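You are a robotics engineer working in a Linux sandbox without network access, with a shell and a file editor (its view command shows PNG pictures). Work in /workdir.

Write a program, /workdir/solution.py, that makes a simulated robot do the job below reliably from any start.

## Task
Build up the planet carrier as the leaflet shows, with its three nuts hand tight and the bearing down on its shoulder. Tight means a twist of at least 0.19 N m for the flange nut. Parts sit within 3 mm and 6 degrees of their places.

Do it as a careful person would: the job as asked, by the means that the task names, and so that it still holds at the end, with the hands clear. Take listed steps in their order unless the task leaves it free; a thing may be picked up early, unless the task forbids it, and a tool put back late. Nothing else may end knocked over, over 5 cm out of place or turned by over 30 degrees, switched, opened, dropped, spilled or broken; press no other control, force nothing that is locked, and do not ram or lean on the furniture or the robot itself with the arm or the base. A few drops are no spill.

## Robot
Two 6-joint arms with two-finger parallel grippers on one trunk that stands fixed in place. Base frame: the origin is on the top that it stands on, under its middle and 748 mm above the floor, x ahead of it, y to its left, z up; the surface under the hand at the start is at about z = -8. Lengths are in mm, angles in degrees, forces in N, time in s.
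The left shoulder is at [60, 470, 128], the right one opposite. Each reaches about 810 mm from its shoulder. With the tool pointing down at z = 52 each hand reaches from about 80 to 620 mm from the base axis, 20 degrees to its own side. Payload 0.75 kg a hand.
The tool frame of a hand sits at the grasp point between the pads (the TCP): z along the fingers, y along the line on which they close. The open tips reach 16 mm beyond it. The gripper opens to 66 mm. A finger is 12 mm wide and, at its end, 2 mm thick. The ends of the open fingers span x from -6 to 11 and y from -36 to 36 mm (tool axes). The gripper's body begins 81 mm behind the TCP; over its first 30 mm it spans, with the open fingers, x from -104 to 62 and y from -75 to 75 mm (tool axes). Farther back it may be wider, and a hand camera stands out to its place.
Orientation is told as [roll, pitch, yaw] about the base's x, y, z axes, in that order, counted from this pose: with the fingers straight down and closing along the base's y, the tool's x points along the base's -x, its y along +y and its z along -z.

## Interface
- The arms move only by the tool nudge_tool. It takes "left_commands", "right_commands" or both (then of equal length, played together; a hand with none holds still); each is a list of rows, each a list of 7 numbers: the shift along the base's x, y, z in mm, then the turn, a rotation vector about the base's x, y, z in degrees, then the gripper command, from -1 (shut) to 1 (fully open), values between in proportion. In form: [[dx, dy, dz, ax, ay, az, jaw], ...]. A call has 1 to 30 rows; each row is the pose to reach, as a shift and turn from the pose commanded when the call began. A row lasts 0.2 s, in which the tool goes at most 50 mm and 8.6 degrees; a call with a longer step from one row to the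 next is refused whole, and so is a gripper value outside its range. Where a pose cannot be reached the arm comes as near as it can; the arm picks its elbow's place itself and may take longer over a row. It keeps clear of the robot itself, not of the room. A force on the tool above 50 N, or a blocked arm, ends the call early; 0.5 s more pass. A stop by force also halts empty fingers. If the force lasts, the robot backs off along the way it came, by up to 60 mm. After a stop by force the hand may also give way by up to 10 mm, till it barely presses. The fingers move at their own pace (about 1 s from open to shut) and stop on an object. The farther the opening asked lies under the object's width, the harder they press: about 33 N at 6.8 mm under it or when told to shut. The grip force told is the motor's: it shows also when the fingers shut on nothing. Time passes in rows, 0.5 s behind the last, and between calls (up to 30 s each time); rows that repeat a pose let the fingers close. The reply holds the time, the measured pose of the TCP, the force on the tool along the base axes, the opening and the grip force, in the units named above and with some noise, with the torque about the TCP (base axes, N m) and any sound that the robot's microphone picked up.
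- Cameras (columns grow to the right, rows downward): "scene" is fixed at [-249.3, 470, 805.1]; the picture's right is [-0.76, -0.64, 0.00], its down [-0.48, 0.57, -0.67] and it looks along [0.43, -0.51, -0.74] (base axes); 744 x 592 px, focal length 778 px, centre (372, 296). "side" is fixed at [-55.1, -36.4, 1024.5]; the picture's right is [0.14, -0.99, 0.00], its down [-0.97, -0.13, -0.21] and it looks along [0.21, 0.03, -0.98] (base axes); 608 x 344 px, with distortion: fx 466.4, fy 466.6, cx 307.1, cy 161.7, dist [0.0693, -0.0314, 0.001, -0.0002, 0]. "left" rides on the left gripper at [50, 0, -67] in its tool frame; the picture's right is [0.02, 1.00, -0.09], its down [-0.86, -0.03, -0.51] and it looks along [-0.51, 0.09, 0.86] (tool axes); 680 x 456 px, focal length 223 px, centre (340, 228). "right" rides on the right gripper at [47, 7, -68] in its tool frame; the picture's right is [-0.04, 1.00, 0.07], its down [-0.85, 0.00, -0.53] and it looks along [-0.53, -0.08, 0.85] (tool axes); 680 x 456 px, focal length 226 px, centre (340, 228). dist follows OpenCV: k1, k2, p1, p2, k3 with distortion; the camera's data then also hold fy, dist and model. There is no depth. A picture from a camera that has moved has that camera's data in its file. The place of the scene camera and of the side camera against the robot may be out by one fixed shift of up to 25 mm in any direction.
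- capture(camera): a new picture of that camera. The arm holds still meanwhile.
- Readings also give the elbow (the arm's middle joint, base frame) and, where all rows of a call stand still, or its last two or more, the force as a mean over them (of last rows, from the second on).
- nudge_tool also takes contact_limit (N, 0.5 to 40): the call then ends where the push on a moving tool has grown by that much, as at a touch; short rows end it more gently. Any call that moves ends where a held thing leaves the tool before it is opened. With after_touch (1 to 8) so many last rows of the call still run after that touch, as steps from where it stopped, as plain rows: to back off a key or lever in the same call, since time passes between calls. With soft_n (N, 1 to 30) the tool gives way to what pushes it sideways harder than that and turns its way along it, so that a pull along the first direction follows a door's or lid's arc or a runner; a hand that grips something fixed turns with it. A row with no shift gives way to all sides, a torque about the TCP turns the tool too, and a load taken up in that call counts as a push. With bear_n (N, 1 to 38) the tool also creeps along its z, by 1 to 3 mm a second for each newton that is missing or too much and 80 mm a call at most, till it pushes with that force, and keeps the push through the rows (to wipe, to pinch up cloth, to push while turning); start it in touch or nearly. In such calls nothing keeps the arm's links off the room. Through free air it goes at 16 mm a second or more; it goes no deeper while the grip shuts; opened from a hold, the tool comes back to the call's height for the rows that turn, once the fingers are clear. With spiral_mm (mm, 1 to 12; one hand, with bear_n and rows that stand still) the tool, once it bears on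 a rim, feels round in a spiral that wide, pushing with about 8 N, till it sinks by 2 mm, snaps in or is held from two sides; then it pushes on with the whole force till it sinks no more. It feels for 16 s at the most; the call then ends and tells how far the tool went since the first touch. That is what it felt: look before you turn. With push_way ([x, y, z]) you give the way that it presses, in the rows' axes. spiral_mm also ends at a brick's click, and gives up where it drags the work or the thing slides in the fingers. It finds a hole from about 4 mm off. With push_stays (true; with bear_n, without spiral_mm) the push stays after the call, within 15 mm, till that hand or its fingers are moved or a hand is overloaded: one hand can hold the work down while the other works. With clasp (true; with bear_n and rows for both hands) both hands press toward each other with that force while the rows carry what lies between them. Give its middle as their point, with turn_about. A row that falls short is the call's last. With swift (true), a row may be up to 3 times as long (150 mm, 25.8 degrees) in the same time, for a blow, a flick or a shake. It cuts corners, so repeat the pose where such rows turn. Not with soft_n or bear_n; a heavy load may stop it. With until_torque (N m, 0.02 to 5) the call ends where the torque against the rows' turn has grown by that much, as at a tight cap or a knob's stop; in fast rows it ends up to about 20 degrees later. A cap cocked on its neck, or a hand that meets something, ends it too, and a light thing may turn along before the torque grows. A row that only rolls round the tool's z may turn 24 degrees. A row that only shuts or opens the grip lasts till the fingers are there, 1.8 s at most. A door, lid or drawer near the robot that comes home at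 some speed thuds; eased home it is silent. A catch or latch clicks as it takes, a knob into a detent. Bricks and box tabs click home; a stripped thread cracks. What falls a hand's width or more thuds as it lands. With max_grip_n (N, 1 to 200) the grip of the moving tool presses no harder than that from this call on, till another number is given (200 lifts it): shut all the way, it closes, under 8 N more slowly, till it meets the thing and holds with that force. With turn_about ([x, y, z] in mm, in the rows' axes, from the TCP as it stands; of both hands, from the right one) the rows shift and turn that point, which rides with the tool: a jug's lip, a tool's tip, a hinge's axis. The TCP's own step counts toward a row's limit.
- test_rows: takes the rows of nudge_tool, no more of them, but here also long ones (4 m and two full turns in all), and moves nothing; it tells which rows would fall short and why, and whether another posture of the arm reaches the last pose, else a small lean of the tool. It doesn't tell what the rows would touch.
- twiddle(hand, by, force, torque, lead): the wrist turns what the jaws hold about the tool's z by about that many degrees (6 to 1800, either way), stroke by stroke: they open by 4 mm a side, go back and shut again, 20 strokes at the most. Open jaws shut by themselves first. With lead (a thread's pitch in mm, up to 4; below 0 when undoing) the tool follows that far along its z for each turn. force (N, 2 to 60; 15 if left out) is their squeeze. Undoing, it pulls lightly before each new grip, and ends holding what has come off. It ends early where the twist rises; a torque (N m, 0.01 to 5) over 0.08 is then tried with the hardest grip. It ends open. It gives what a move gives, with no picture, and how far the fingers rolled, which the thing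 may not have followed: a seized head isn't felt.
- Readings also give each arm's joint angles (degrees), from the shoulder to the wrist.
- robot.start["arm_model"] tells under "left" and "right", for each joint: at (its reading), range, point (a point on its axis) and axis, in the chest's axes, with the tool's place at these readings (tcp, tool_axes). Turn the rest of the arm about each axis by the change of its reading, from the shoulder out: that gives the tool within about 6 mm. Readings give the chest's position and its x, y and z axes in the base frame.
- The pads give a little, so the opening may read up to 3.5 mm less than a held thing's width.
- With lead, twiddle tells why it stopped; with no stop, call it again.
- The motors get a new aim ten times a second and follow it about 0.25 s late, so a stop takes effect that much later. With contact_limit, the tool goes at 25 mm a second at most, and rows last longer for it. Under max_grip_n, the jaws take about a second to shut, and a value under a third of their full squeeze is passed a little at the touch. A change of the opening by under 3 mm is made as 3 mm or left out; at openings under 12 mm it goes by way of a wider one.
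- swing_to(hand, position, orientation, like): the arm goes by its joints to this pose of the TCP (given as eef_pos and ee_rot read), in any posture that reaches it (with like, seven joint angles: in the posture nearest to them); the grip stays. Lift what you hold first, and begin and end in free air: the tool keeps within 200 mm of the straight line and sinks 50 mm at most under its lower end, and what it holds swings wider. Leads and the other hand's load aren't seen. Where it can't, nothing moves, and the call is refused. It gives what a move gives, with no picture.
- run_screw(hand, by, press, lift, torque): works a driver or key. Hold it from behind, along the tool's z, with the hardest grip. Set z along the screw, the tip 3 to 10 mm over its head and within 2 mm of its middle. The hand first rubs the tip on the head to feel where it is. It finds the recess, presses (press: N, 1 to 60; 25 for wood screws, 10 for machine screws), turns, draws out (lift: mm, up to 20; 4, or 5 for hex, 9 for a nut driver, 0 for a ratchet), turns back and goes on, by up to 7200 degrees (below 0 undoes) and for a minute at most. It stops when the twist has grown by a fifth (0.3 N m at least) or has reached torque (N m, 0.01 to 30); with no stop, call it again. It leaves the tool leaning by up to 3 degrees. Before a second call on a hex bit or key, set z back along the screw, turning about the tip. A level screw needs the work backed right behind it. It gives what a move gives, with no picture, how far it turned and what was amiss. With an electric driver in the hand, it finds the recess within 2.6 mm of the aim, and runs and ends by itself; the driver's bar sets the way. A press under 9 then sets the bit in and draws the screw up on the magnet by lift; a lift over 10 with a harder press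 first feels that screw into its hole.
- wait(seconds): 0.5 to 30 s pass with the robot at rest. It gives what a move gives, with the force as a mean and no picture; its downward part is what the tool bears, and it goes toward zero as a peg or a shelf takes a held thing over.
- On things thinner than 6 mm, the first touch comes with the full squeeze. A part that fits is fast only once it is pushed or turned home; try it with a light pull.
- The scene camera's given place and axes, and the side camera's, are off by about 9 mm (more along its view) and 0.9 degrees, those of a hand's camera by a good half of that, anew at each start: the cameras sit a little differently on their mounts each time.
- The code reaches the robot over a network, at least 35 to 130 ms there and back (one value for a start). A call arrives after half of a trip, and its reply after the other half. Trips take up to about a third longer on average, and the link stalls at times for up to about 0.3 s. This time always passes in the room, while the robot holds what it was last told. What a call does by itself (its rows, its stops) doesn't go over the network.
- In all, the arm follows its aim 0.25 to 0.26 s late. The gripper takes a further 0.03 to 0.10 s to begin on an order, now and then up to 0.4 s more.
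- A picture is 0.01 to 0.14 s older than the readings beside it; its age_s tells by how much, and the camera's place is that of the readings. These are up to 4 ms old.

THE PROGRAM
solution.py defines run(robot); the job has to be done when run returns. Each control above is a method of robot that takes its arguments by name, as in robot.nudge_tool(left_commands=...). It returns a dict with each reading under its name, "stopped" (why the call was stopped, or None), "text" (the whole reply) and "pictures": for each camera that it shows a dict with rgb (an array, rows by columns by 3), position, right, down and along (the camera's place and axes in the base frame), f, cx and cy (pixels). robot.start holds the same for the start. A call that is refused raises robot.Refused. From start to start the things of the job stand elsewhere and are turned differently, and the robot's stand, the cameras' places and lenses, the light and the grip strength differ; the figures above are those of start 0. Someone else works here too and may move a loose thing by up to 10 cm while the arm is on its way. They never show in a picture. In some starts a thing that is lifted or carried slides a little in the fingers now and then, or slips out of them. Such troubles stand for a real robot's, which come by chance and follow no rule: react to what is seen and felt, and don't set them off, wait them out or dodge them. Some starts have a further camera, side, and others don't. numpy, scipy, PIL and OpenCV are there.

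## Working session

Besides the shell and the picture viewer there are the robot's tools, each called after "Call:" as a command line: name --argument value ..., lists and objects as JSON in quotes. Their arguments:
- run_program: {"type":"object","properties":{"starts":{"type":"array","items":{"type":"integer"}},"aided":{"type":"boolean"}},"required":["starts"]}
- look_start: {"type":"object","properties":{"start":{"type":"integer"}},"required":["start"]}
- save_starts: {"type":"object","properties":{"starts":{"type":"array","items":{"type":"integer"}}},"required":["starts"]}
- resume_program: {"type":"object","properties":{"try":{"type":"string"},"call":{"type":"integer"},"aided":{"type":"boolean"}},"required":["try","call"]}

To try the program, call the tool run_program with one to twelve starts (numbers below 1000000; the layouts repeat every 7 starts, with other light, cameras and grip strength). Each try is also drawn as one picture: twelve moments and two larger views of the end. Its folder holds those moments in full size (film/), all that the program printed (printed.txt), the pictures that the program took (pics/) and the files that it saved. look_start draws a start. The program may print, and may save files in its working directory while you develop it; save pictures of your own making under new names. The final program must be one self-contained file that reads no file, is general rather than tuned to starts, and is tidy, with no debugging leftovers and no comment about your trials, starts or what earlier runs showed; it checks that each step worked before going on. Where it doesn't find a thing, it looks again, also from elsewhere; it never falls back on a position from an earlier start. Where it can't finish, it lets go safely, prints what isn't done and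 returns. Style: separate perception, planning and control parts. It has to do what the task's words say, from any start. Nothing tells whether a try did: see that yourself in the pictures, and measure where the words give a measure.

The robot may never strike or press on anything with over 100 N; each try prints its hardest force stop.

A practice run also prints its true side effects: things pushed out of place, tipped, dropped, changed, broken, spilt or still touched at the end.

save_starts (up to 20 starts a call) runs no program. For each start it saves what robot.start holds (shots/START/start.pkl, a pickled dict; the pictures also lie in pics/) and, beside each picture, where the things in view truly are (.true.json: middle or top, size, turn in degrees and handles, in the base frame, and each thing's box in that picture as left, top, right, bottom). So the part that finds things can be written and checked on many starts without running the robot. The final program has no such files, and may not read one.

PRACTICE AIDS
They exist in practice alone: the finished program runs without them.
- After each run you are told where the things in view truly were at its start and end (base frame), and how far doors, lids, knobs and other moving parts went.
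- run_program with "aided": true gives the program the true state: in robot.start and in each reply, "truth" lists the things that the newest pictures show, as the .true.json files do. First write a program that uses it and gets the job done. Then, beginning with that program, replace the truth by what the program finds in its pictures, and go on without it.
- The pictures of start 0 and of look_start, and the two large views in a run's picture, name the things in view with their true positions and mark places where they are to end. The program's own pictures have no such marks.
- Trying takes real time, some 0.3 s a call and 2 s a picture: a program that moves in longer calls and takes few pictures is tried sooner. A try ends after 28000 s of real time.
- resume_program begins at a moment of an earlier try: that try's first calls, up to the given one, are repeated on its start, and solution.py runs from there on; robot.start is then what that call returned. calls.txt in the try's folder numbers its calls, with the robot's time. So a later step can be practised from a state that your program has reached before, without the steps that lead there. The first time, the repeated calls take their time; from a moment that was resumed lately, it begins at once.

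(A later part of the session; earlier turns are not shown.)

```bash
cd /workdir && cat src/00_head.py src/10_shapes.py src/20_kin.py
```

```text
"""Builds up the planet carrier: pins, bushes, gears, cover, bearing and nuts.

The file has these parts: geometry, the parts' shapes, kinematics, perception, planning, control
and the job itself.  Lengths are in mm and angles in radians unless a name says otherwise.
"""
import itertools

import cv2
import numpy as np

DEG = np.pi / 180
HANDS = ("left", "right")
UP = np.array([0.0, 0.0, 1.0])


# ==================================================================================================
# Geometry
# ==================================================================================================

def rotation(vector):
    return cv2.Rodrigues(np.asarray(vector, float))[0]


def rotation_vector(matrix):
    return cv2.Rodrigues(np.asarray(matrix, float))[0].ravel()


def unit(vector):
    return vector / np.linalg.norm(vector, axis=-1, keepdims=True)


def heading(angle):
    return np.array([np.cos(angle), np.sin(angle), 0.0])


def azimuth(vector):
    return np.arctan2(vector[1], vector[0])


def wrap(angle, period=2 * np.pi):
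    return (angle + period / 2) % period - period / 2


def apart(a, b):
    """Distance as seen from above."""
    return np.linalg.norm((np.asarray(a) - b)[..., :2], axis=-1)


def swing(axes, pivots, point):
    """Shift of `point` and turn (6 rows) for a unit turn about each axis through its pivot."""
    return np.vstack([np.cross(axes, point - pivots).T, np.transpose(axes)])


def slide(directions):
    """Shift and turn (6 rows) for a unit shift along each direction."""
    return np.vstack([np.transpose(directions), np.zeros((3, len(directions)))])


class Pose:
    """A rigid placement: rotation matrix R and position p."""

    def __init__(self, R, p):
        self.R = np.array(R, float)
        self.p = np.array(p, float)

    @staticmethod
    def upright(p, yaw=0.0):
        return Pose(rotation(UP * yaw), p)

    def __matmul__(self, other):
        return Pose(self.R @ other.R, self.apply(other.p))

    def apply(self, points):
        return np.asarray(points, float) @ self.R.T + self.p

    def inverse(self):
        return Pose(self.R.T, -self.R.T @ self.p)

    def shifted(self, shift):
        return Pose(self.R, self.p + shift)

    def stepped(self, step):
        """Shifted by step[:3] and turned about its own origin by step[3:]."""
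        return Pose(rotation(step[3:]) @ self.R, self.p + step[:3])

    def step_to(self, other):
        return np.r_[other.p - self.p, rotation_vector(other.R @ self.R.T)]

    @property
    def yaw(self):
        return azimuth(self.R[:, 0])

    @property
    def tilt(self):
        return np.arccos(np.clip(self.R[2, 2], -1, 1))


# ==================================================================================================
# Shapes of the parts and of the gripper
# ==================================================================================================

PIN_CIRCLE = 41.35
STUD_CIRCLE = 52.37
PLATE_TOP = 13.1
POST_TOP = 38.6
STUD_TOP = 61.0
FLANGE_TOP = 1.5
COVER_TOP = 5.0
SHOULDER_TOP = 20.3
NUT_FLATS = 17.6


def ring(radius, z, count, centre=(0.0, 0.0)):
    """Points and tangents of a level circle."""
    angle = (np.arange(count) + 0.5) * 2 * np.pi / count
    outward = np.c_[np.cos(angle), np.sin(angle), np.zeros(count)]
    return np.r_[centre, z] + radius * outward, np.cross(UP, outward)


def polygon(radii, degrees, z, fractions):
    """Points and tangents of a level polygon whose corners are given in polar form."""
    corners = np.c_[radii * np.cos(degrees * DEG), radii * np.sin(degrees * DEG), z + 0 * degrees]
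    sides = np.roll(corners, -1, axis=0) - corners
    return (np.vstack([corners + sides * f for f in fractions]),
            np.vstack([unit(sides)] * len(fractions)))


def three(radius, degrees):
    return [radius * heading((degrees + 120 * i) * DEG)[:2] for i in range(3)]


PIN_PLACES = three(PIN_CIRCLE, 0)
STUD_PLACES = three(STUD_CIRCLE, 60)


class Shape:
    """A kind of part at nominal size, with its origin in the middle of its foot.

    rims:   its sharp edges, as points with tangents
    solids: upright cylinders (x, y, radius, bottom, top) that make up its body
    marks:  rings (radius, height, weight) by which it is spotted; a negative weight means teeth
    period: the turn after which it looks the same, None if it is round
    """

    def __init__(self, name, rims, solids, marks, period=None, smooth=True):
        self.name, self.rims, self.marks, self.period = name, rims, marks, period
        self.solids = np.array(solids, float)
        self.walls = [s for s in self.solids if smooth and s[4] - s[3] > 14]
        self.radius = self.solids[:, 2].max()
        self.height = self.solids[:, 4].max()

    def outline(self, eye):
        """Points and tangents of the rims and of the walls' silhouettes as seen from `eye`."""
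        curves = list(self.rims)
        for x, y, radius, bottom, top in self.walls:
            toward = eye[:2] - (x, y)
            if np.hypot(*toward) < 1.5 * radius:
                continue
            levels = np.outer(bottom + (top - bottom) * np.linspace(0.1, 0.9, 8), UP)
            for side in (1, -1):
                angle = azimuth(toward) + side * np.arccos(radius / np.hypot(*toward))
                curves.append((levels + (x, y, 0) + radius * heading(angle), np.tile(UP, (8, 1))))
        return np.vstack([c[0] for c in curves]), np.vstack([c[1] for c in curves])

    def hides(self, points, eye, margin):
        """Which points lie behind or inside the body, grown by `margin`, as seen from `eye`."""
        x, y, radius, bottom, top = self.solids.T
        ray = eye - points
        rise = np.where(np.abs(ray[:, 2:]) < 1e-6, 1e-6, ray[:, 2:])
        low = np.clip((bottom - margin - points[:, 2:]) / rise, 0, 1)
        high = np.clip((top + margin - points[:, 2:]) / rise, 0, 1)
        first, last = np.minimum(low, high), np.maximum(low, high)
        dx, dy = x - points[:, :1], y - points[:, 1:2]
        run = ray[:, :1] ** 2 + ray[:, 1:2] ** 2 + 1e-9
        nearest = np.clip((dx * ray[:, :1] + dy * ray[:, 1:2]) / run, first, last)
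        miss = np.hypot(dx - nearest * ray[:, :1], dy - nearest * ray[:, 1:2])
        return ((last > first) & (miss < radius + margin)).any(axis=1)


CARRIER = Shape(
    "carrier",
    [ring(66, PLATE_TOP, 120), ring(66, 0, 120), ring(12.45, PLATE_TOP, 32)]
    + [ring(8.62, PLATE_TOP, 24, c) for c in PIN_PLACES]
    + [ring(r, z, n, c) for c in STUD_PLACES
       for r, z, n in ((9.96, PLATE_TOP, 24), (9.96, POST_TOP, 24), (4.22, 60.76, 16))],
    [(0, 0, 66, 0, PLATE_TOP)]
    + [(*c, 9.96, PLATE_TOP, POST_TOP) for c in STUD_PLACES]
    + [(*c, 5.15, POST_TOP, 60.76) for c in STUD_PLACES],
    [(66, PLATE_TOP, 2), (12.45, PLATE_TOP, 1)], period=120 * DEG)
COVER = Shape(
    "cover",
    [ring(65.18, COVER_TOP, 120), ring(65.18, 0, 120), ring(15.85, COVER_TOP, 36),
     ring(15.85, SHOULDER_TOP, 36), ring(12.6, 37.3, 36)]
    + [ring(8.39, COVER_TOP, 24, c) for c in PIN_PLACES]
    + [ring(5.39, COVER_TOP, 20, c) for c in STUD_PLACES],
    [(0, 0, 65.18, 0, COVER_TOP), (0, 0, 15.85, COVER_TOP, SHOULDER_TOP),
     (0, 0, 12.4, SHOULDER_TOP, 37.3)],
    [(65.18, COVER_TOP, 2), (12.4, 37.3, 1)], period=120 * DEG)
PIN = Shape(
    "pin", [ring(7.63, 42.2, 24), ring(7.69, 0.5, 24)], [(0, 0, 7.69, 0, 42.2)], [(7.5, 42.2, 1)])
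BUSH = Shape(
    "bush", [ring(10.5, 23.9, 32), ring(7.6, 23.9, 24), ring(16.18, FLANGE_TOP, 40)],
    [(0, 0, 16.18, 0, FLANGE_TOP), (0, 0, 10.54, FLANGE_TOP, 23.9)],
    [(10.5, 23.9, 1), (7.6, 23.9, 1), (16.18, FLANGE_TOP, 1)])
GEAR = Shape(
    "gear",
    [ring(10.8, 21.0, 32),
     polygon(np.tile([21.0, 24.94, 24.94, 21.0], 24),
             np.add.outer(np.arange(24) * 15.0, [-4.6, -1.7, 1.7, 4.6]).ravel(), 21.0, [0.5])],
    [(0, 0, 24.94, 0, 21.0)], [(10.8, 21.0, 1), (22.6, 21.0, -1)], period=15 * DEG, smooth=False)
BEARING = Shape(
    "bearing", [ring(r, 11.75, 40) for r in (23.37, 19.98, 16.09, 12.46)] + [ring(23.37, 0, 40)],
    [(0, 0, 23.37, 0, 11.75)], [(r, 11.75, 1) for r in (23.37, 19.98, 16.09, 12.46)])
NUT = Shape(
    "nut",
    [ring(4.84, 12.65, 20), ring(11.0, 1.1, 32),
     polygon(NUT_FLATS / np.sqrt(3), np.arange(6) * 60.0, 12.65, [0.2, 0.4, 0.6, 0.8])],
    [(0, 0, 11.0, 0, 1.1), (0, 0, 10.1, 1.1, 12.65)],
    [(4.84, 12.65, 1), (9.3, 12.65, 1), (11.0, 1.1, 0.5)], period=60 * DEG)

KIT = {CARRIER: 1, COVER: 1, BEARING: 1, GEAR: 3, BUSH: 3, NUT: 3, PIN: 3}

# One finger's silhouette in the hand's own camera, in tool axes, y counted from its pad.
FINGER = np.array([(22, 70, -52), (18, 50, -30), (14, 27, -21), (13.9, 11.59, -10),
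                   (8.89, 0.37, 15.1), (8.89, 0, 15.1), (-1.26, 0, 15.1), (-21.35, 5.62, -40),
                   (-43.3, 11.75, -100), (-43.3, 150, -100), (22, 150, -52)], float)
FINGER_EDGES = ((3, 4, 14), (5, 6, 5), (6, 7, 20))
FINGER_TIP = 16.0


def fingers(opening):
    return [(FINGER + (0, opening / 2, 0)) * (1, side, 1) for side in (1, -1)]


class Part:
    """One part: its shape, its pose and the kit's size against the nominal one."""

    def __init__(self, shape, pose, scale):
        self.shape, self.pose, self.scale = shape, pose, scale

    def at(self, pose):
        return Part(self.shape, pose, self.scale)

    def local(self, points):
        return self.pose.inverse().apply(points) / self.scale

    def point(self, local):
        return self.pose.apply(np.multiply(local, self.scale))

    def hides(self, points, eye, margin):
        return self.shape.hides(self.local(points), self.local(eye), margin)

    @property
    def radius(self):
        return self.shape.radius * self.scale

    @property
    def height(self):
        return self.shape.height * self.scale


# ==================================================================================================
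# Kinematics
# ==================================================================================================

MOVING_JOINTS = [0, 1, 3, 4, 5, 6]
FINGERS_DOWN = np.diag([-1.0, 1.0, -1.0])


def tool_pose(position, yaw, lean=0.0, roll=0.0):
    """The tool pointing down; with a positive lean its top tips away from its camera's side."""
    turn = rotation(UP * yaw) @ rotation((0, lean, 0)) @ rotation((roll, 0, 0))
    return Pose(turn @ FINGERS_DOWN, position)


def read_tool(reply, hand):
    roll, pitch, yaw = np.radians(reply[hand + "_ee_rot"])
    return tool_pose(reply[hand + "_eef_pos"], yaw, pitch, roll)


def read_camera(picture):
    axes = np.column_stack([picture["right"], picture["down"], picture["along"]])
    return Pose(rotation(rotation_vector(axes)), picture["position"])


class Chain:
    """One arm: where its motors say that the tool is, and where it truly is.

    `errors` holds the difference: six joint zeros, the base's shift and turn, three link lengths,
    and the camera's shift and turn on the tool.
    """

    ERROR_SPREAD = np.repeat([0.4 * DEG, 2.5 * DEG, 3.0, 0.3 * DEG, 0.5, 5.0, 0.4 * DEG], 3)

    def __init__(self, model, chest):
        self.axes = unit(np.array(model["axis"])[MOVING_JOINTS])
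        self.pivots = np.array(model["point"])[MOVING_JOINTS] + chest
        self.rest = np.radians(model["at"])[MOVING_JOINTS]
        self.limits = np.radians(model["range"])[MOVING_JOINTS]
        self.rest_tool = Pose(rotation(rotation_vector(np.transpose(model["tool_axes"]))),
                              np.add(model["tcp"], chest))
        self.shoulder = self.pivots[1]
        self.errors = np.zeros(len(self.ERROR_SPREAD))
        self.told_mount = None

    def _links(self, q):
        placed, axes, pivots = Pose.upright((0, 0, 0)), [], []
        for axis, pivot, angle in zip(self.axes, self.pivots, q - self.rest):
            axes.append(placed.R @ axis)
            pivots.append(placed.apply(pivot))
            turn = rotation(axis * angle)
            placed = placed @ Pose(turn, pivot - turn @ pivot)
        return placed @ self.rest_tool, np.array(axes), np.array(pivots)

    @staticmethod
    def _link_ways(tool, pivots):
        return unit(np.array([pivots[2] - pivots[1], pivots[4] - pivots[2], tool.p - pivots[4]]))

    def told_tool(self, q):
        return self._links(q)[0]

    def tool(self, q):
        tool, _, pivots = self._links(q + self.errors[:6])
        turn = rotation(self.errors[9:12])
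        base = Pose(turn, self.errors[6:9] + self.shoulder - turn @ self.shoulder)
        return base @ tool.shifted(self.errors[12:15] @ self._link_ways(tool, pivots))

    def mount(self):
        return self.told_mount.stepped(self.errors[15:])

    def jacobian(self, q, point):
        _, axes, pivots = self._links(q + self.errors[:6])
        return swing(axes, pivots + self.errors[6:9], point)

    def error_jacobian(self, q):
        """How the camera shifts and turns with each of the errors."""
        tool, axes, pivots = self._links(q + self.errors[:6])
        eye = tool.apply(self.mount().p)
        return np.hstack([swing(axes, pivots, eye), slide(np.eye(3)),
                          swing(np.eye(3), self.shoulder, eye), slide(self._link_ways(tool, pivots)),
                          slide(tool.R.T), swing(tool.R.T, eye, eye)])

    def joints_of(self, told, angles):
        """Joint angles, sharpened by the tool's pose as read."""
        tool, axes, pivots = self._links(angles)
        weight = np.repeat([1.0, 1 / DEG], 3)
        rows = np.vstack([swing(axes, pivots, tool.p) * weight[:, None], np.eye(6) / DEG])
        wanted = np.r_[tool.step_to(told) * weight, np.zeros(6)]
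        return angles + np.linalg.lstsq(rows, wanted, rcond=None)[0]

    def solve(self, goal, seed=None):
        """Joint angles that truly put the tool at `goal`, or None if there are none."""
        q = self._first_guess(goal) if seed is None else seed.copy()
        for _ in range(25):
            tool = self.tool(q)
            miss = tool.step_to(goal)
            if np.abs(miss[:3]).max() < 0.02 and np.abs(miss[3:]).max() < 0.01 * DEG:
                within = (q > self.limits[:, 0] + 3 * DEG) & (q < self.limits[:, 1] - 3 * DEG)
                return q if within.all() else None
            step = np.linalg.lstsq(self.jacobian(q, tool.p), miss, rcond=None)[0]
            q = q + step / max(1.0, np.abs(step).max() / 0.4)
            q[5] = wrap(q[5])
        return None

    def _first_guess(self, goal):
        q = np.radians([0.0, 10.0, 100.0, 0.0, 70.0, 0.0])
        swung = azimuth(goal.p - self.shoulder) - azimuth(self.told_tool(q).p - self.shoulder)
        q[0] = wrap(swung) * self.axes[0, 2]
        tool, axes, _ = self._links(q)
        q[5] = wrap(goal.yaw - tool.yaw) * np.sign(axes[5, 2])
        return q
```

```bash
cd /workdir && cat src/30_vision.py dev/xbase.py dev/data.py
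```

```text
# ==================================================================================================
# Perception: edges in the hands' pictures
# ==================================================================================================

OPPONENT_COLOURS = np.float32([[0.33, 0.34, 0.33], [1, -1, 0], [0.5, 0.5, -1]])
FAINT_EDGE = 0.04


def sample(image, pixels):
    """The image at an array of pixel positions."""
    grid = pixels.reshape(len(pixels), -1, 2).astype(np.float32)
    values = cv2.remap(image, grid[..., 0], grid[..., 1], cv2.INTER_LINEAR,
                       borderMode=cv2.BORDER_REPLICATE)
    return values.reshape(pixels.shape[:-1] + image.shape[2:])


def edge_field(image, faint):
    """Each pixel's edge direction as a vector at the doubled angle, of length 1 where clear."""
    gx, gy = cv2.Sobel(image, cv2.CV_32F, 1, 0) / 8, cv2.Sobel(image, cv2.CV_32F, 0, 1) / 8
    xx, yy, xy = (np.einsum("ijk,ijk->ij", a, b) for a, b in ((gx, gx), (gy, gy), (gx, gy)))
    return np.dstack([xx - yy, 2 * xy]) / (xx + yy + faint ** 2)[..., None]


def doubled(normals):
    x, y = normals[..., 0], normals[..., 1]
    return np.stack([x * x - y * y, 2 * x * y], axis=-1)


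class View:
    """A picture from a hand's camera, with the joint angles at which it was taken."""

    def __init__(self, picture, chain, q, opening):
        self.chain, self.q, self.opening = chain, q, opening
        self.focal = picture["f"]
        self.centre = np.array([picture["cx"], picture["cy"]]) - 0.5
        smooth = cv2.GaussianBlur(np.asarray(picture["rgb"], np.float32), (0, 0), 0.6)
        self.image = cv2.transform(np.log(smooth + 20), OPPONENT_COLOURS)
        self.field = cv2.GaussianBlur(edge_field(self.image, 0.03), (0, 0), 1.0)
        self.update()

    def update(self, nudge=np.zeros(6)):
        """Places the camera and masks the fingers by the arm's present calibration."""
        self.tool = self.chain.tool(self.q)
        self.camera = (self.tool @ self.chain.mount()).stepped(nudge)
        covered = np.zeros(self.image.shape[:2], np.uint8)
        for finger in fingers(self.opening):
            corners = np.clip(self.project(finger, self.chain.mount()), -20000, 20000)
            cv2.fillPoly(covered, [np.round(corners).astype(np.int32)], 1)
        covered[[0, -1]] = covered[:, [0, -1]] = 1
        self.free = 1 - cv2.dilate(covered, np.ones((7, 7), np.uint8))

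    def project(self, points, camera=None):
        seen = (camera or self.camera).inverse().apply(points)
        return self.centre + self.focal * seen[..., :2] / np.maximum(seen[..., 2:], 0.1)

    def normals(self, points, tangents, camera=None):
        along = self.project(points + 0.1 * tangents, camera) - self.project(points, camera)
        return unit(np.c_[-along[:, 1], along[:, 0]] + 1e-12)

    def gradient(self, points, normals, camera=None):
        """Pixels that each edge point moves along its normal per mm of shift."""
        camera = camera or self.camera
        seen = camera.inverse().apply(points)
        depthwise = -(normals * seen[:, :2]).sum(axis=1) / seen[:, 2]
        return (self.focal / seen[:, 2:] * np.c_[normals, depthwise]) @ camera.R.T

    def edges_of(self, part, others=()):
        """The part's edge points that this view shows, and their normals in the picture."""
        eye = self.camera.p
        points, tangents = part.shape.outline(part.local(eye))
        points, tangents = part.point(points), tangents @ part.pose.R.T
        shown = (sample(self.free, self.project(points)) > 0) & ~part.hides(points, eye, -0.05)
        for other in others:
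            if other is not part and apart(other.pose.p, part.pose.p) < 160:
                shown &= ~other.hides(points, eye, 1.0)
        return points[shown], self.normals(points[shown], tangents[shown])

    def _profiles(self, pixels, normals, reach):
        steps = np.arange(-reach - 0.5, reach + 0.51, 0.5)
        line = pixels[:, None] + normals[:, None] * steps[:, None]
        aside = 0.6 * np.c_[-normals[:, 1], normals[:, 0]][:, None]
        one, two = sample(self.image, line + aside), sample(self.image, line - aside)
        mean = (one + two) / 2
        across = np.linalg.norm(mean[:, 2:] - mean[:, :-2], axis=2)
        return steps[1:-1], across, np.linalg.norm(one - two, axis=2)[:, 1:-1] / 1.2

    def nearest_edges(self, pixels, normals, spread):
        """How far along each normal the picture has an edge, and how much that counts."""
        steps, across, along = self._profiles(pixels, normals, np.ceil(2 * spread + 1))
        clear = np.maximum(across - along, 0)[:, 1:-1]
        clear *= (across[:, 1:-1] >= across[:, 2:]) & (across[:, 1:-1] > across[:, :-2])
        best = (clear * np.exp(-0.5 * (steps[1:-1] / (1.5 * spread)) ** 2)).argmax(axis=1)
        rows = np.arange(len(best))
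        before, peak, after = (across[rows, best + i] for i in range(3))
        between = np.clip((after - before) / np.maximum(2 * peak - before - after, 1e-6), -1, 1)
        offset, strength = steps[best + 1] + 0.25 * between, clear[rows, best] ** 2
        return offset, strength / (strength + FAINT_EDGE ** 2) / (1 + (offset / spread) ** 2)

    def evidence(self, part, others=()):
        """For each shown edge point: 1 if the picture has that edge, about 0 if not."""
        points, normals = self.edges_of(part, others)
        if len(points) < 8:
            return np.zeros(0)
        _, across, along = self._profiles(self.project(points), normals, 0.5)
        return ((across ** 2 - along ** 2) / (across ** 2 + along ** 2 + FAINT_EDGE ** 2)).mean(1)

    def match(self, part, others, spread):
        """Edge points, their gradients, the offsets to the picture's edges and the weights."""
        points, normals = self.edges_of(part, others)
        if len(points) < 8:
            return None
        offset, weight = self.nearest_edges(self.project(points), normals, spread)
        crowding = np.minimum(1, 130 / np.linalg.norm(points - self.camera.p, axis=1))
        return points, self.gradient(points, normals), offset, weight * crowding

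    def from_above(self, corner, size, z, pitch):
        """The edge field on the level plane z, with `pitch` mm a pixel, and where it is valid."""
        lens = np.array([[self.focal, 0, self.centre[0]], [0, self.focal, self.centre[1]], UP])
        origin = np.r_[corner, z] - self.camera.p
        warp = lens @ self.camera.R.T @ np.column_stack([(pitch, 0, 0), (0, pitch, 0), origin])
        flags = cv2.INTER_LINEAR | cv2.WARP_INVERSE_MAP
        plane = cv2.warpPerspective(self.image, warp, size, flags=flags)
        x, y = origin[0] + pitch * np.arange(size[0]), origin[1] + pitch * np.arange(size[1])
        steep = np.add.outer(y * y, x * x) < (1.2 * origin[2]) ** 2
        valid = np.float32(cv2.warpPerspective(self.free, warp, size, flags=flags) * steep)
        return edge_field(plane, 0.03) * valid[..., None], valid


# ==================================================================================================
# Perception: finding and measuring parts
# ==================================================================================================

ON_TABLE = np.array([30.0, 30.0, 0.3, 0.1 * DEG, 0.1 * DEG, 1.0])


def agreement(part, views, others=()):
    """How well the pictures bear out a part at its pose: about 0.6 if it is there, 0 if not."""
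    values = np.concatenate([view.evidence(part, others) for view in views])
    return values.sum() / (len(values) + 4)


def align(part, views, others, shifts, turns=(0.0,)):
    """The part under that one of the shifts and turns about its axis which fits best."""
    best, best_score = part, -np.inf
    for turn in turns:
        turned = part.at(part.pose @ Pose.upright((0, 0, 0), turn))
        scores, count = np.zeros(len(shifts)), 4
        for view in views:
            points, normals = view.edges_of(turned, others)
            if len(points) >= 8:
                field = sample(view.field, view.project(points + shifts[:, None]))
                scores += np.einsum("ijk,jk->i", field, doubled(normals))
                count += len(points)
        scores = scores / count - 1e-4 * np.linalg.norm(shifts, axis=1)
        if scores.max() > best_score:
            best, best_score = turned.at(turned.pose.shifted(shifts[scores.argmax()])), scores.max()
    return best


def level_shifts(reach, pitch=1.0):
    steps = np.arange(-reach, reach + pitch / 2, pitch)
    return np.array([(x, y, 0.0) for x in steps for y in steps])


def all_turns(shape):
    if shape.period is None:
        return (0.0,)
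    return np.arange(-shape.period / 2, shape.period / 2, max(1.1 / shape.radius, 2.5 * DEG))


def fit(part, views, others=(), spread=ON_TABLE, expected=None, axes=np.eye(3),
        blurs=(2.0, 1.5, 1.0, 1.0)):
    """The part moved onto the pictures' edges, within `spread` (along `axes`) of `expected`."""
    expected = expected or part.pose
    basis = np.kron(np.eye(2), axes)
    prior = basis @ np.diag(np.asarray(spread) ** -2.0) @ basis.T
    for blur in blurs:
        normal, right = prior.copy(), prior @ part.pose.step_to(expected)
        for view in views:
            matched = view.match(part, others, blur)
            if matched:
                points, gradient, offset, weight = matched
                rows = np.c_[gradient, np.cross(points - part.pose.p, gradient)]
                normal += rows.T @ (rows * weight[:, None])
                right += rows.T @ (offset * weight)
        part = part.at(part.pose.stepped(np.linalg.solve(normal, right)))
    return part


def locate(part, views, others=(), reach=4.0):
    """An upright part, measured anew near where it was, and how well the pictures bear it out."""
    others = [other for other in others if other is not part]
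    part = align(part, views, others, level_shifts(reach), all_turns(part.shape))
    part = fit(part, views, others)
    return part, agreement(part, views, others)


def ring_response(view, shape, scale, table, corner, size, pitch):
    """For each place on the table: the weighted sum of how well the shape's marks show there."""
    response, shown = 0.0, 0.0
    total = sum(abs(weight) for _, _, weight in shape.marks)
    for height in {mark[1] for mark in shape.marks}:
        field, valid = view.from_above(corner, size, table + height * scale, pitch)
        marks = [(r * scale / pitch, w / total) for r, z, w in shape.marks if z == height]
        steps = np.arange(-int(max(marks)[0]) - 3, int(max(marks)[0]) + 4)
        offsets = np.stack(np.meshgrid(steps, steps), axis=-1) + 1e-9
        bands = [np.exp(-0.5 * ((np.linalg.norm(offsets, axis=2) - r) / 0.7) ** 2) for r, _ in marks]
        bands = np.float32(sum(w * band / band.sum() for band, (_, w) in zip(bands, marks)))
        kernel = np.float32(doubled(unit(offsets))) * bands[..., None]
        response += sum(cv2.filter2D(field[..., i], -1, kernel[..., i]) for i in (0, 1))
        shown += cv2.filter2D(valid, -1, np.abs(bands))
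    return cv2.dilate(response, np.ones((3, 3), np.uint8)), shown


def spot(shape, views, scale, table, area, count, pitch=1.0):
    """The `count` places in an area (x, y, x, y) where the shape most seems to stand."""
    margin = shape.radius * scale + 4
    corner = np.subtract(area[:2], margin)
    size = tuple(int(n) for n in (np.add(area[2:], margin) - corner) / pitch)
    response, shown = 0.0, 0.0
    for view in views:
        one, seen = ring_response(view, shape, scale, table, corner, size, pitch)
        response, shown = response + one, shown + seen
    score = cv2.GaussianBlur(response / (shown + 0.4), (0, 0), 0.8)
    rows, columns = np.nonzero((score >= cv2.dilate(score, np.ones((11, 11), np.uint8)))
                               & (score > 0.05))
    best = np.argsort(-score[rows, columns])[:count]
    return [Part(shape, Pose.upright(np.r_[corner + pitch * np.array([x, y]), table]), scale)
            for x, y in zip(columns[best], rows[best])]


import numpy as np, pickle, time, os
from scipy.spatial.transform import Rotation as Rot
R0=np.diag([-1.,1,-1])
def rpy(r): return Rot.from_euler('xyz',r,degrees=True).as_matrix()@R0
LOG=[]
def P(*a): print(*a,file=open("dbg.txt","a"))
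class X:
    def __init__(s,robot):
        s.r=robot; s.last=robot.start; s.jaw={h:(1. if robot.start[h+'_opening']>60 else -1.) for h in('left','right')}; s.n=0
        LOG.append(('start',None,s.strip(robot.start)))
    def strip(s,r):
        d={k:v for k,v in r.items() if k!='pictures'}
        d['pictures']={c:dict(p) for c,p in (r.get('pictures') or {}).items()}
        return d
    def call(s,name,tag=None,**k):
        t=time.time(); r=getattr(s.r,name)(**k); s.n+=1
        if 'left_eef_pos' in r: s.last=r
        d=s.strip(r); d['tag']=tag; d['wall']=time.time()-t
        LOG.append((name,k,d)); return r
    def pose(s,h): return np.array(s.last[h+'_eef_pos']),rpy(s.last[h+'_ee_rot'])
    def show(s,h,t=''):
        l=s.last; P(s.n,t,'t',l['time_s'],l[h+'_eef_pos'],l[h+'_ee_rot'],'F',l[h+'_ft_force'],'T',l[h+'_torque'],'o',l[h+'_opening'],l[h+'_grasp_force'],'q',l[h+'_joint angles'],l['stopped'])
    def rel(s,h,d,w=(0,0,0),hold=0,step=40,**k):
        d=np.array(d,float);w=np.array(w,float)
        n=int(max(1,np.ceil(np.linalg.norm(d)/step),np.ceil(np.linalg.norm(w)/8)))
        rows=[[*(d*i/n),*(w*i/n),s.jaw[h]] for i in list(range(1,n+1))+[n]*hold]
        return s.call('nudge_tool',**{h+'_commands':[[float(v) for v in r] for r in rows]},**k)
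    def go(s,h,p,r,it=2,v=True,**k):
        R=rpy(r) if np.shape(r)==(3,) else r
        for i in range(it):
            p0,Rr=s.pose(h)
            s.rel(h,np.array(p)-p0,Rot.from_matrix(R@Rr.T).as_rotvec(degrees=True),**k)
            if v: s.show(h,f'go {np.round(p,1)}')
    def grip(s,h,j,**k):
        s.jaw[h]=j; s.rel(h,[0,0,0],hold=1,**k); s.show(h,'grip')
    def cap(s,c,tag=None): return s.call('capture',tag=tag,camera=c)
    def save(s): pickle.dump(LOG,open('log.pkl','wb'))
import pickle,numpy as np,cv2
def views(run):
    L=pickle.load(open(f'/workdir/runs/{run}/log.pkl','rb'));out=[];last=L[0][2]
    for i,(n,k,d) in enumerate(L):
        if 'left_eef_pos' in d: last=d
        for c,p in d['pictures'].items():
            out.append(dict(i=i,cam=c,pic=p,rd=last,tag=d.get('tag'),truth=d.get('truth')))
    return L,out
def proj(p,X):
    d=np.asarray(X,float)-p['position']; z=d@p['along']
    return np.stack([p['cx']+p['f']*(d@p['right'])/z,p['cy']+p['f']*(d@p['down'])/z],-1)
```

View /workdir/start0/pics/000_scene.png

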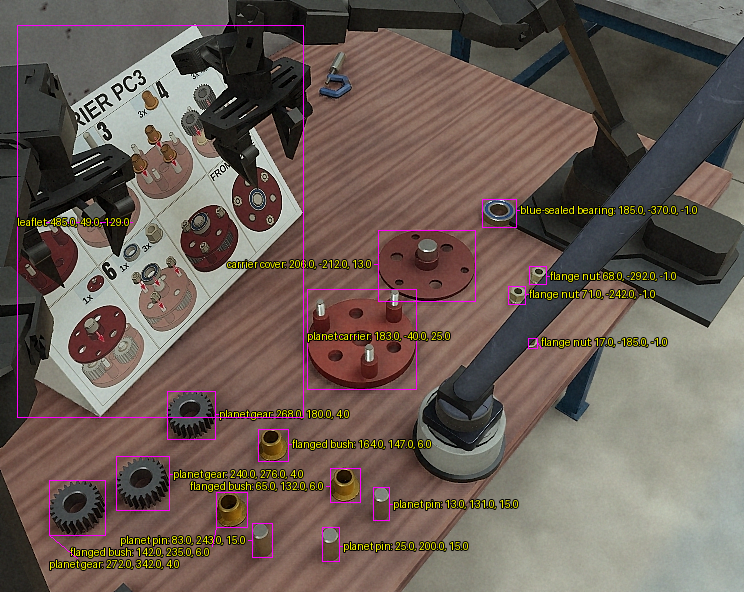

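```bash
cd /workdir && cat dev/e2.py dev/xkin.py dev/mont.py && python3 -c "
import pickle
s=pickle.load(open('shots/0/start.pkl','rb'))
print(s['arm_model']); print(s.keys())
import json
print(open('shots/0/pics/000_scene.true.json').read()[:1500])
"; ls shots/0/pics runs/004_start0
```

```text
def run(robot):
    x=X(robot); rng=np.random.default_rng(1)
    T=robot.start['truth']
    def at(n): return [np.array(t['centre']) for t in T if n in t['name']]
    car=at('planet carrier')[0]; cov=at('cover')[0]
    def nat(h,p): return np.degrees(np.arctan2(p[1]-(470 if h=='left' else -470),p[0]-60))
    try:
        x.go('left',[200,250,200],[0,0,-55],it=1); x.go('right',[200,-250,200],[0,0,55],it=1)
        x.cap('scene')
        for h in ('left','right'):
            sg=1 if h=='left' else -1
            for j in (1,.5,0,-.5,-1,1):
                x.grip(h,j); x.cap(h,'jaw')
            for k in range(16):
                yaw=nat(h,car)+rng.uniform(-110,110)
                f=np.array([np.cos(np.radians(yaw)),np.sin(np.radians(yaw)),0])
                p=car*[1,1,0]+f*rng.uniform(20,50)+[0,sg*15,rng.uniform(95,140)]
                R=Rot.from_euler('xyz',[rng.uniform(-8,8),rng.uniform(-5,15),yaw],degrees=True).as_matrix()@R0
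                x.go(h,p,R,it=1); x.cap(h,'carrier')
            things=(at('pin')[1:]+at('bush')[1:]+at('gear')[:2]) if h=='left' else (at('cover')*2+at('bearing')+at('nut')[1:])
            for c in things:
                for dy,z in ((-50,130),(0,85),(50,85)):
                    yaw=nat(h,c)+dy+rng.uniform(-20,20)
                    f=np.array([np.cos(np.radians(yaw)),np.sin(np.radians(yaw)),0])
                    zz=z if (z>100 or c[2]>10 or h=='left') else 45
                    x.go(h,c*[1,1,0]+f*12+[0,0,zz],[0,0,yaw],it=1); x.cap(h,'part')
                x.rel(h,[0,0,60])
            x.go(h,[200,250*sg,200],[0,0,-55*sg],it=1); x.cap(h,'home')
    finally: x.save()
def rot(w): return Rot.from_rotvec(w).as_matrix()
def rv(R): return Rot.from_matrix(R).as_rotvec()
class K:
    def __init__(s,m):
        J=[0,1,3,4,5,6];s.A=np.array(m['axis'])[J];s.A/=np.linalg.norm(s.A,axis=1)[:,None];s.P=np.array(m['point'])[J]+[0,0,128];s.q0=np.radians(m['at'])[J]
        s.p=np.array(m['tcp'])+[0,0,128];u,_,v=np.linalg.svd(np.array(m['tool_axes']).T);s.R=u@v
    def fk(s,q):
        R=np.eye(3);t=np.zeros(3);A=[];Pp=[]
        for a,p,d in zip(s.A,s.P,q-s.q0):
            A.append(R@a);Pp.append(R@p+t);r=rot(a*d);t=t+R@(p-r@p);R=R@r
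        p=R@s.p+t;A=np.array(A)
        return p,R@s.R,np.r_[np.cross(A,p-np.array(Pp)).T,A.T]
    def ik(s,p,R,q):
        for i in range(8):
            a,b,J=s.fk(q);q=q+np.linalg.solve(J,np.r_[p-a,rv(R@b.T)])
        return q
    def q(s,l,h): return s.ik(np.array(l[h+'_eef_pos']),rpy(l[h+'_ee_rot']),np.radians(l[h+'_joint angles'])[[0,1,3,4,5,6]])
import sys,cv2,numpy as np
def mont(ims,cols,out=None,scale=1):
    h=max(i.shape[0] for i in ims);w=max(i.shape[1] for i in ims)
    rows=(len(ims)+cols-1)//cols
    m=np.zeros((rows*h,cols*w,3),np.uint8)
    for k,i in enumerate(ims):
        m[k//cols*h:k//cols*h+i.shape[0],k%cols*w:k%cols*w+i.shape[1]]=i
    if scale!=1: m=cv2.resize(m,None,fx=scale,fy=scale,interpolation=cv2.INTER_AREA if scale<1 else cv2.INTER_CUBIC)
    if out: cv2.imwrite(out,m)
    return m
if __name__=='__main__':
    mont([cv2.imread(f) for f in sys.argv[3:]],int(sys.argv[2]),sys.argv[1])
{'left': {'at': [42.47, 14.49, 0.01, 75.26, 0.04, 91.59, 42.18], 'range': [[-175.0, 175.0], [-104.0, 70.0], [0.0, 0.0], [2.0, 178.0], [-175.0, 175.0], [-105.0, 126.0], [-175.0, 175.0]], 'point': [[60.0, 470.0, -48.0], [60.0, 470.0, 0.0], [60.0, 470.0, 0.0], [157.9, 380.4, 275.6], [305.4, 245.4, 276.5], [379.2, 177.8, 276.9], [377.3, 179.4, 172.2]], 'axis': [[0.0, 0.0, -1.0], [0.6752, 0.7377, 0.0], [0.0, 0.0, 0.0], [0.6752, 0.7377, 0.0], [-0.7377, 0.6752, -0.0044], [0.6752, 0.7377, -0.0008], [0.0178, -0.0152, 0.9997]], 'slides': [False, False, False, False, False, False, False], 'tcp': [375.7, 180.9, 77.2], 'tool_axes': [[-0.9998, 0.0041, 0.0171], [0.0044, 0.9999, 0.0152], [-0.017, 0.0152, -0.9997]]}, 'right': {'at': [55.13, 31.89, 0.0, 48.05, 0.06, 101.44, 54.63], 'range': [[-175.0, 175.0], [-104.0, 70.0], [0.0, 0.0], [2.0, 178.0], [-175.0, 175.0], [-105.0, 126.0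], [-175.0, 175.0]], 'point': [[60.0, -470.0, -48.0], [60.0, -470.0, 0.0], [60.0, -470.0, 0.0], [179.5, -298.5, 223.3], [292.1, -136.9, 258.3], [348.4, -56.1, 275.7], [346.8, -58.1, 171.0]], 'axis': [[0.0, 0.0, 1.0], [-0.8205, 0.5717, 0.0], [0.0, 0.0, 0.0], [-0.8205, 0.5717, 0.0], [0.5629, 0.8079, 0.1748], [-0.8206, 0.5715, 0.0011], [-0.0146, -0.019, -0.9997]], 'slides': [False, False, False, False, False, False, False], 'tcp': [345.5, -59.9, 76.0], 'tool_axes': [[-0.9999, -0.0081, 0.0139], [-0.0083, 0.9998, -0.0189], [-0.0138, -0.019, -0.9997]]}}
dict_keys(['stopped', 'text', 'time_s', 'left_eef_pos', 'left_ee_rot', 'left_ft_force', 'left_torque', 'left_opening', 'left_grasp_force', 'left_joint angles', 'left_elbow', 'right_eef_pos', 'right_ee_rot', 'right_ft_force', 'right_torque', 'right_opening', 'right_grasp_force', 'right_joint angles', 'right_elbow', 'chest position', 'chest axes', 'pictures', 'arm_model'])
{"time_s": 0.0, "things": [{"name": "planet pin", "centre": [13.0, 131.0, 15.0], "size": [17.0, 17.0, 46.0], "yaw": -48.0, "tilt": 0, "foot_top_z": [-8.0, 39.0], "box": [373, 487, 389, 520]}, {"name": "flanged bush", "centre": [65.0, 132.0, 6.0], "size": [34.0, 34.0, 26.0], "yaw": -73.0, "tilt": 0, "foot_top_z": [-8.0, 19.0], "box": [330, 468, 360, 502]}, {"name": "planet gear", "centre": [268.0, 180.0, 4.0], "size": [53.0, 53.0, 24.0], "yaw": -90.0, "tilt": 0, "foot_top_z": [-8.0, 16.0], "box": [167, 391, 215, 439]}, {"name": "planet pin", "centre": [25.0, 200.0, 15.0], "size": [17.0, 17.0, 46.0], "yaw": -117.0, "tilt": 0, "foot_top_z": [-8.0, 39.0], "box": [322, 527, 339, 561]}, {"name": "flanged bush", "centre": [164.0, 147.0, 6.0], "size": [34.0, 34.0, 26.0], "yaw": -113.0, "tilt": 0, "foot_top_z": [-8.0, 19.0], "box": [258, 429, 288, 461]}, {"name": "planet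 gear", "centre": [240.0, 276.0, 4.0], "size": [53.0, 53.0, 24.0], "yaw": -117.0, "tilt": 0, "foot_top_z": [-8.0, 16.0], "box": [116, 456, 169, 510]}, {"name": "planet pin", "centre": [83.0, 243.0, 15.0], "size": [17.0, 17.0, 46.0], "yaw": -98.0, "tilt": 0, "foot_top_z": [-8.0, 39.0], "box": [252, 523, 272, 557]}, {"name": "flanged bush", "centre": [142.0, 235.0, 6.0], "size": [34.0, 34.0, 26.0], "yaw": -108.0, "tilt": 0, "foot_top_z": [-8.0, 19.0], "box": [216, 492, 247, 527]}, {"name": "planet gear", "centre": [272.0, 342.0, 4.0], "size": [53.0, 53.0, 24.0], "yaw": -28.0, "tilt": 0, "foot_top_z": [-8.0, 16.0], "box":
runs/004_start0:
calls.txt
film
film.png
log.pkl
pics
printed.txt
solution.py

shots/0/pics:
000_left.json
000_left.png
000_left.true.json
000_right.json
000_right.png
000_right.true.json
000_scene.json
000_scene.png
000_scene.true.json
000_side.json
000_side.png
000_side.true.json
```

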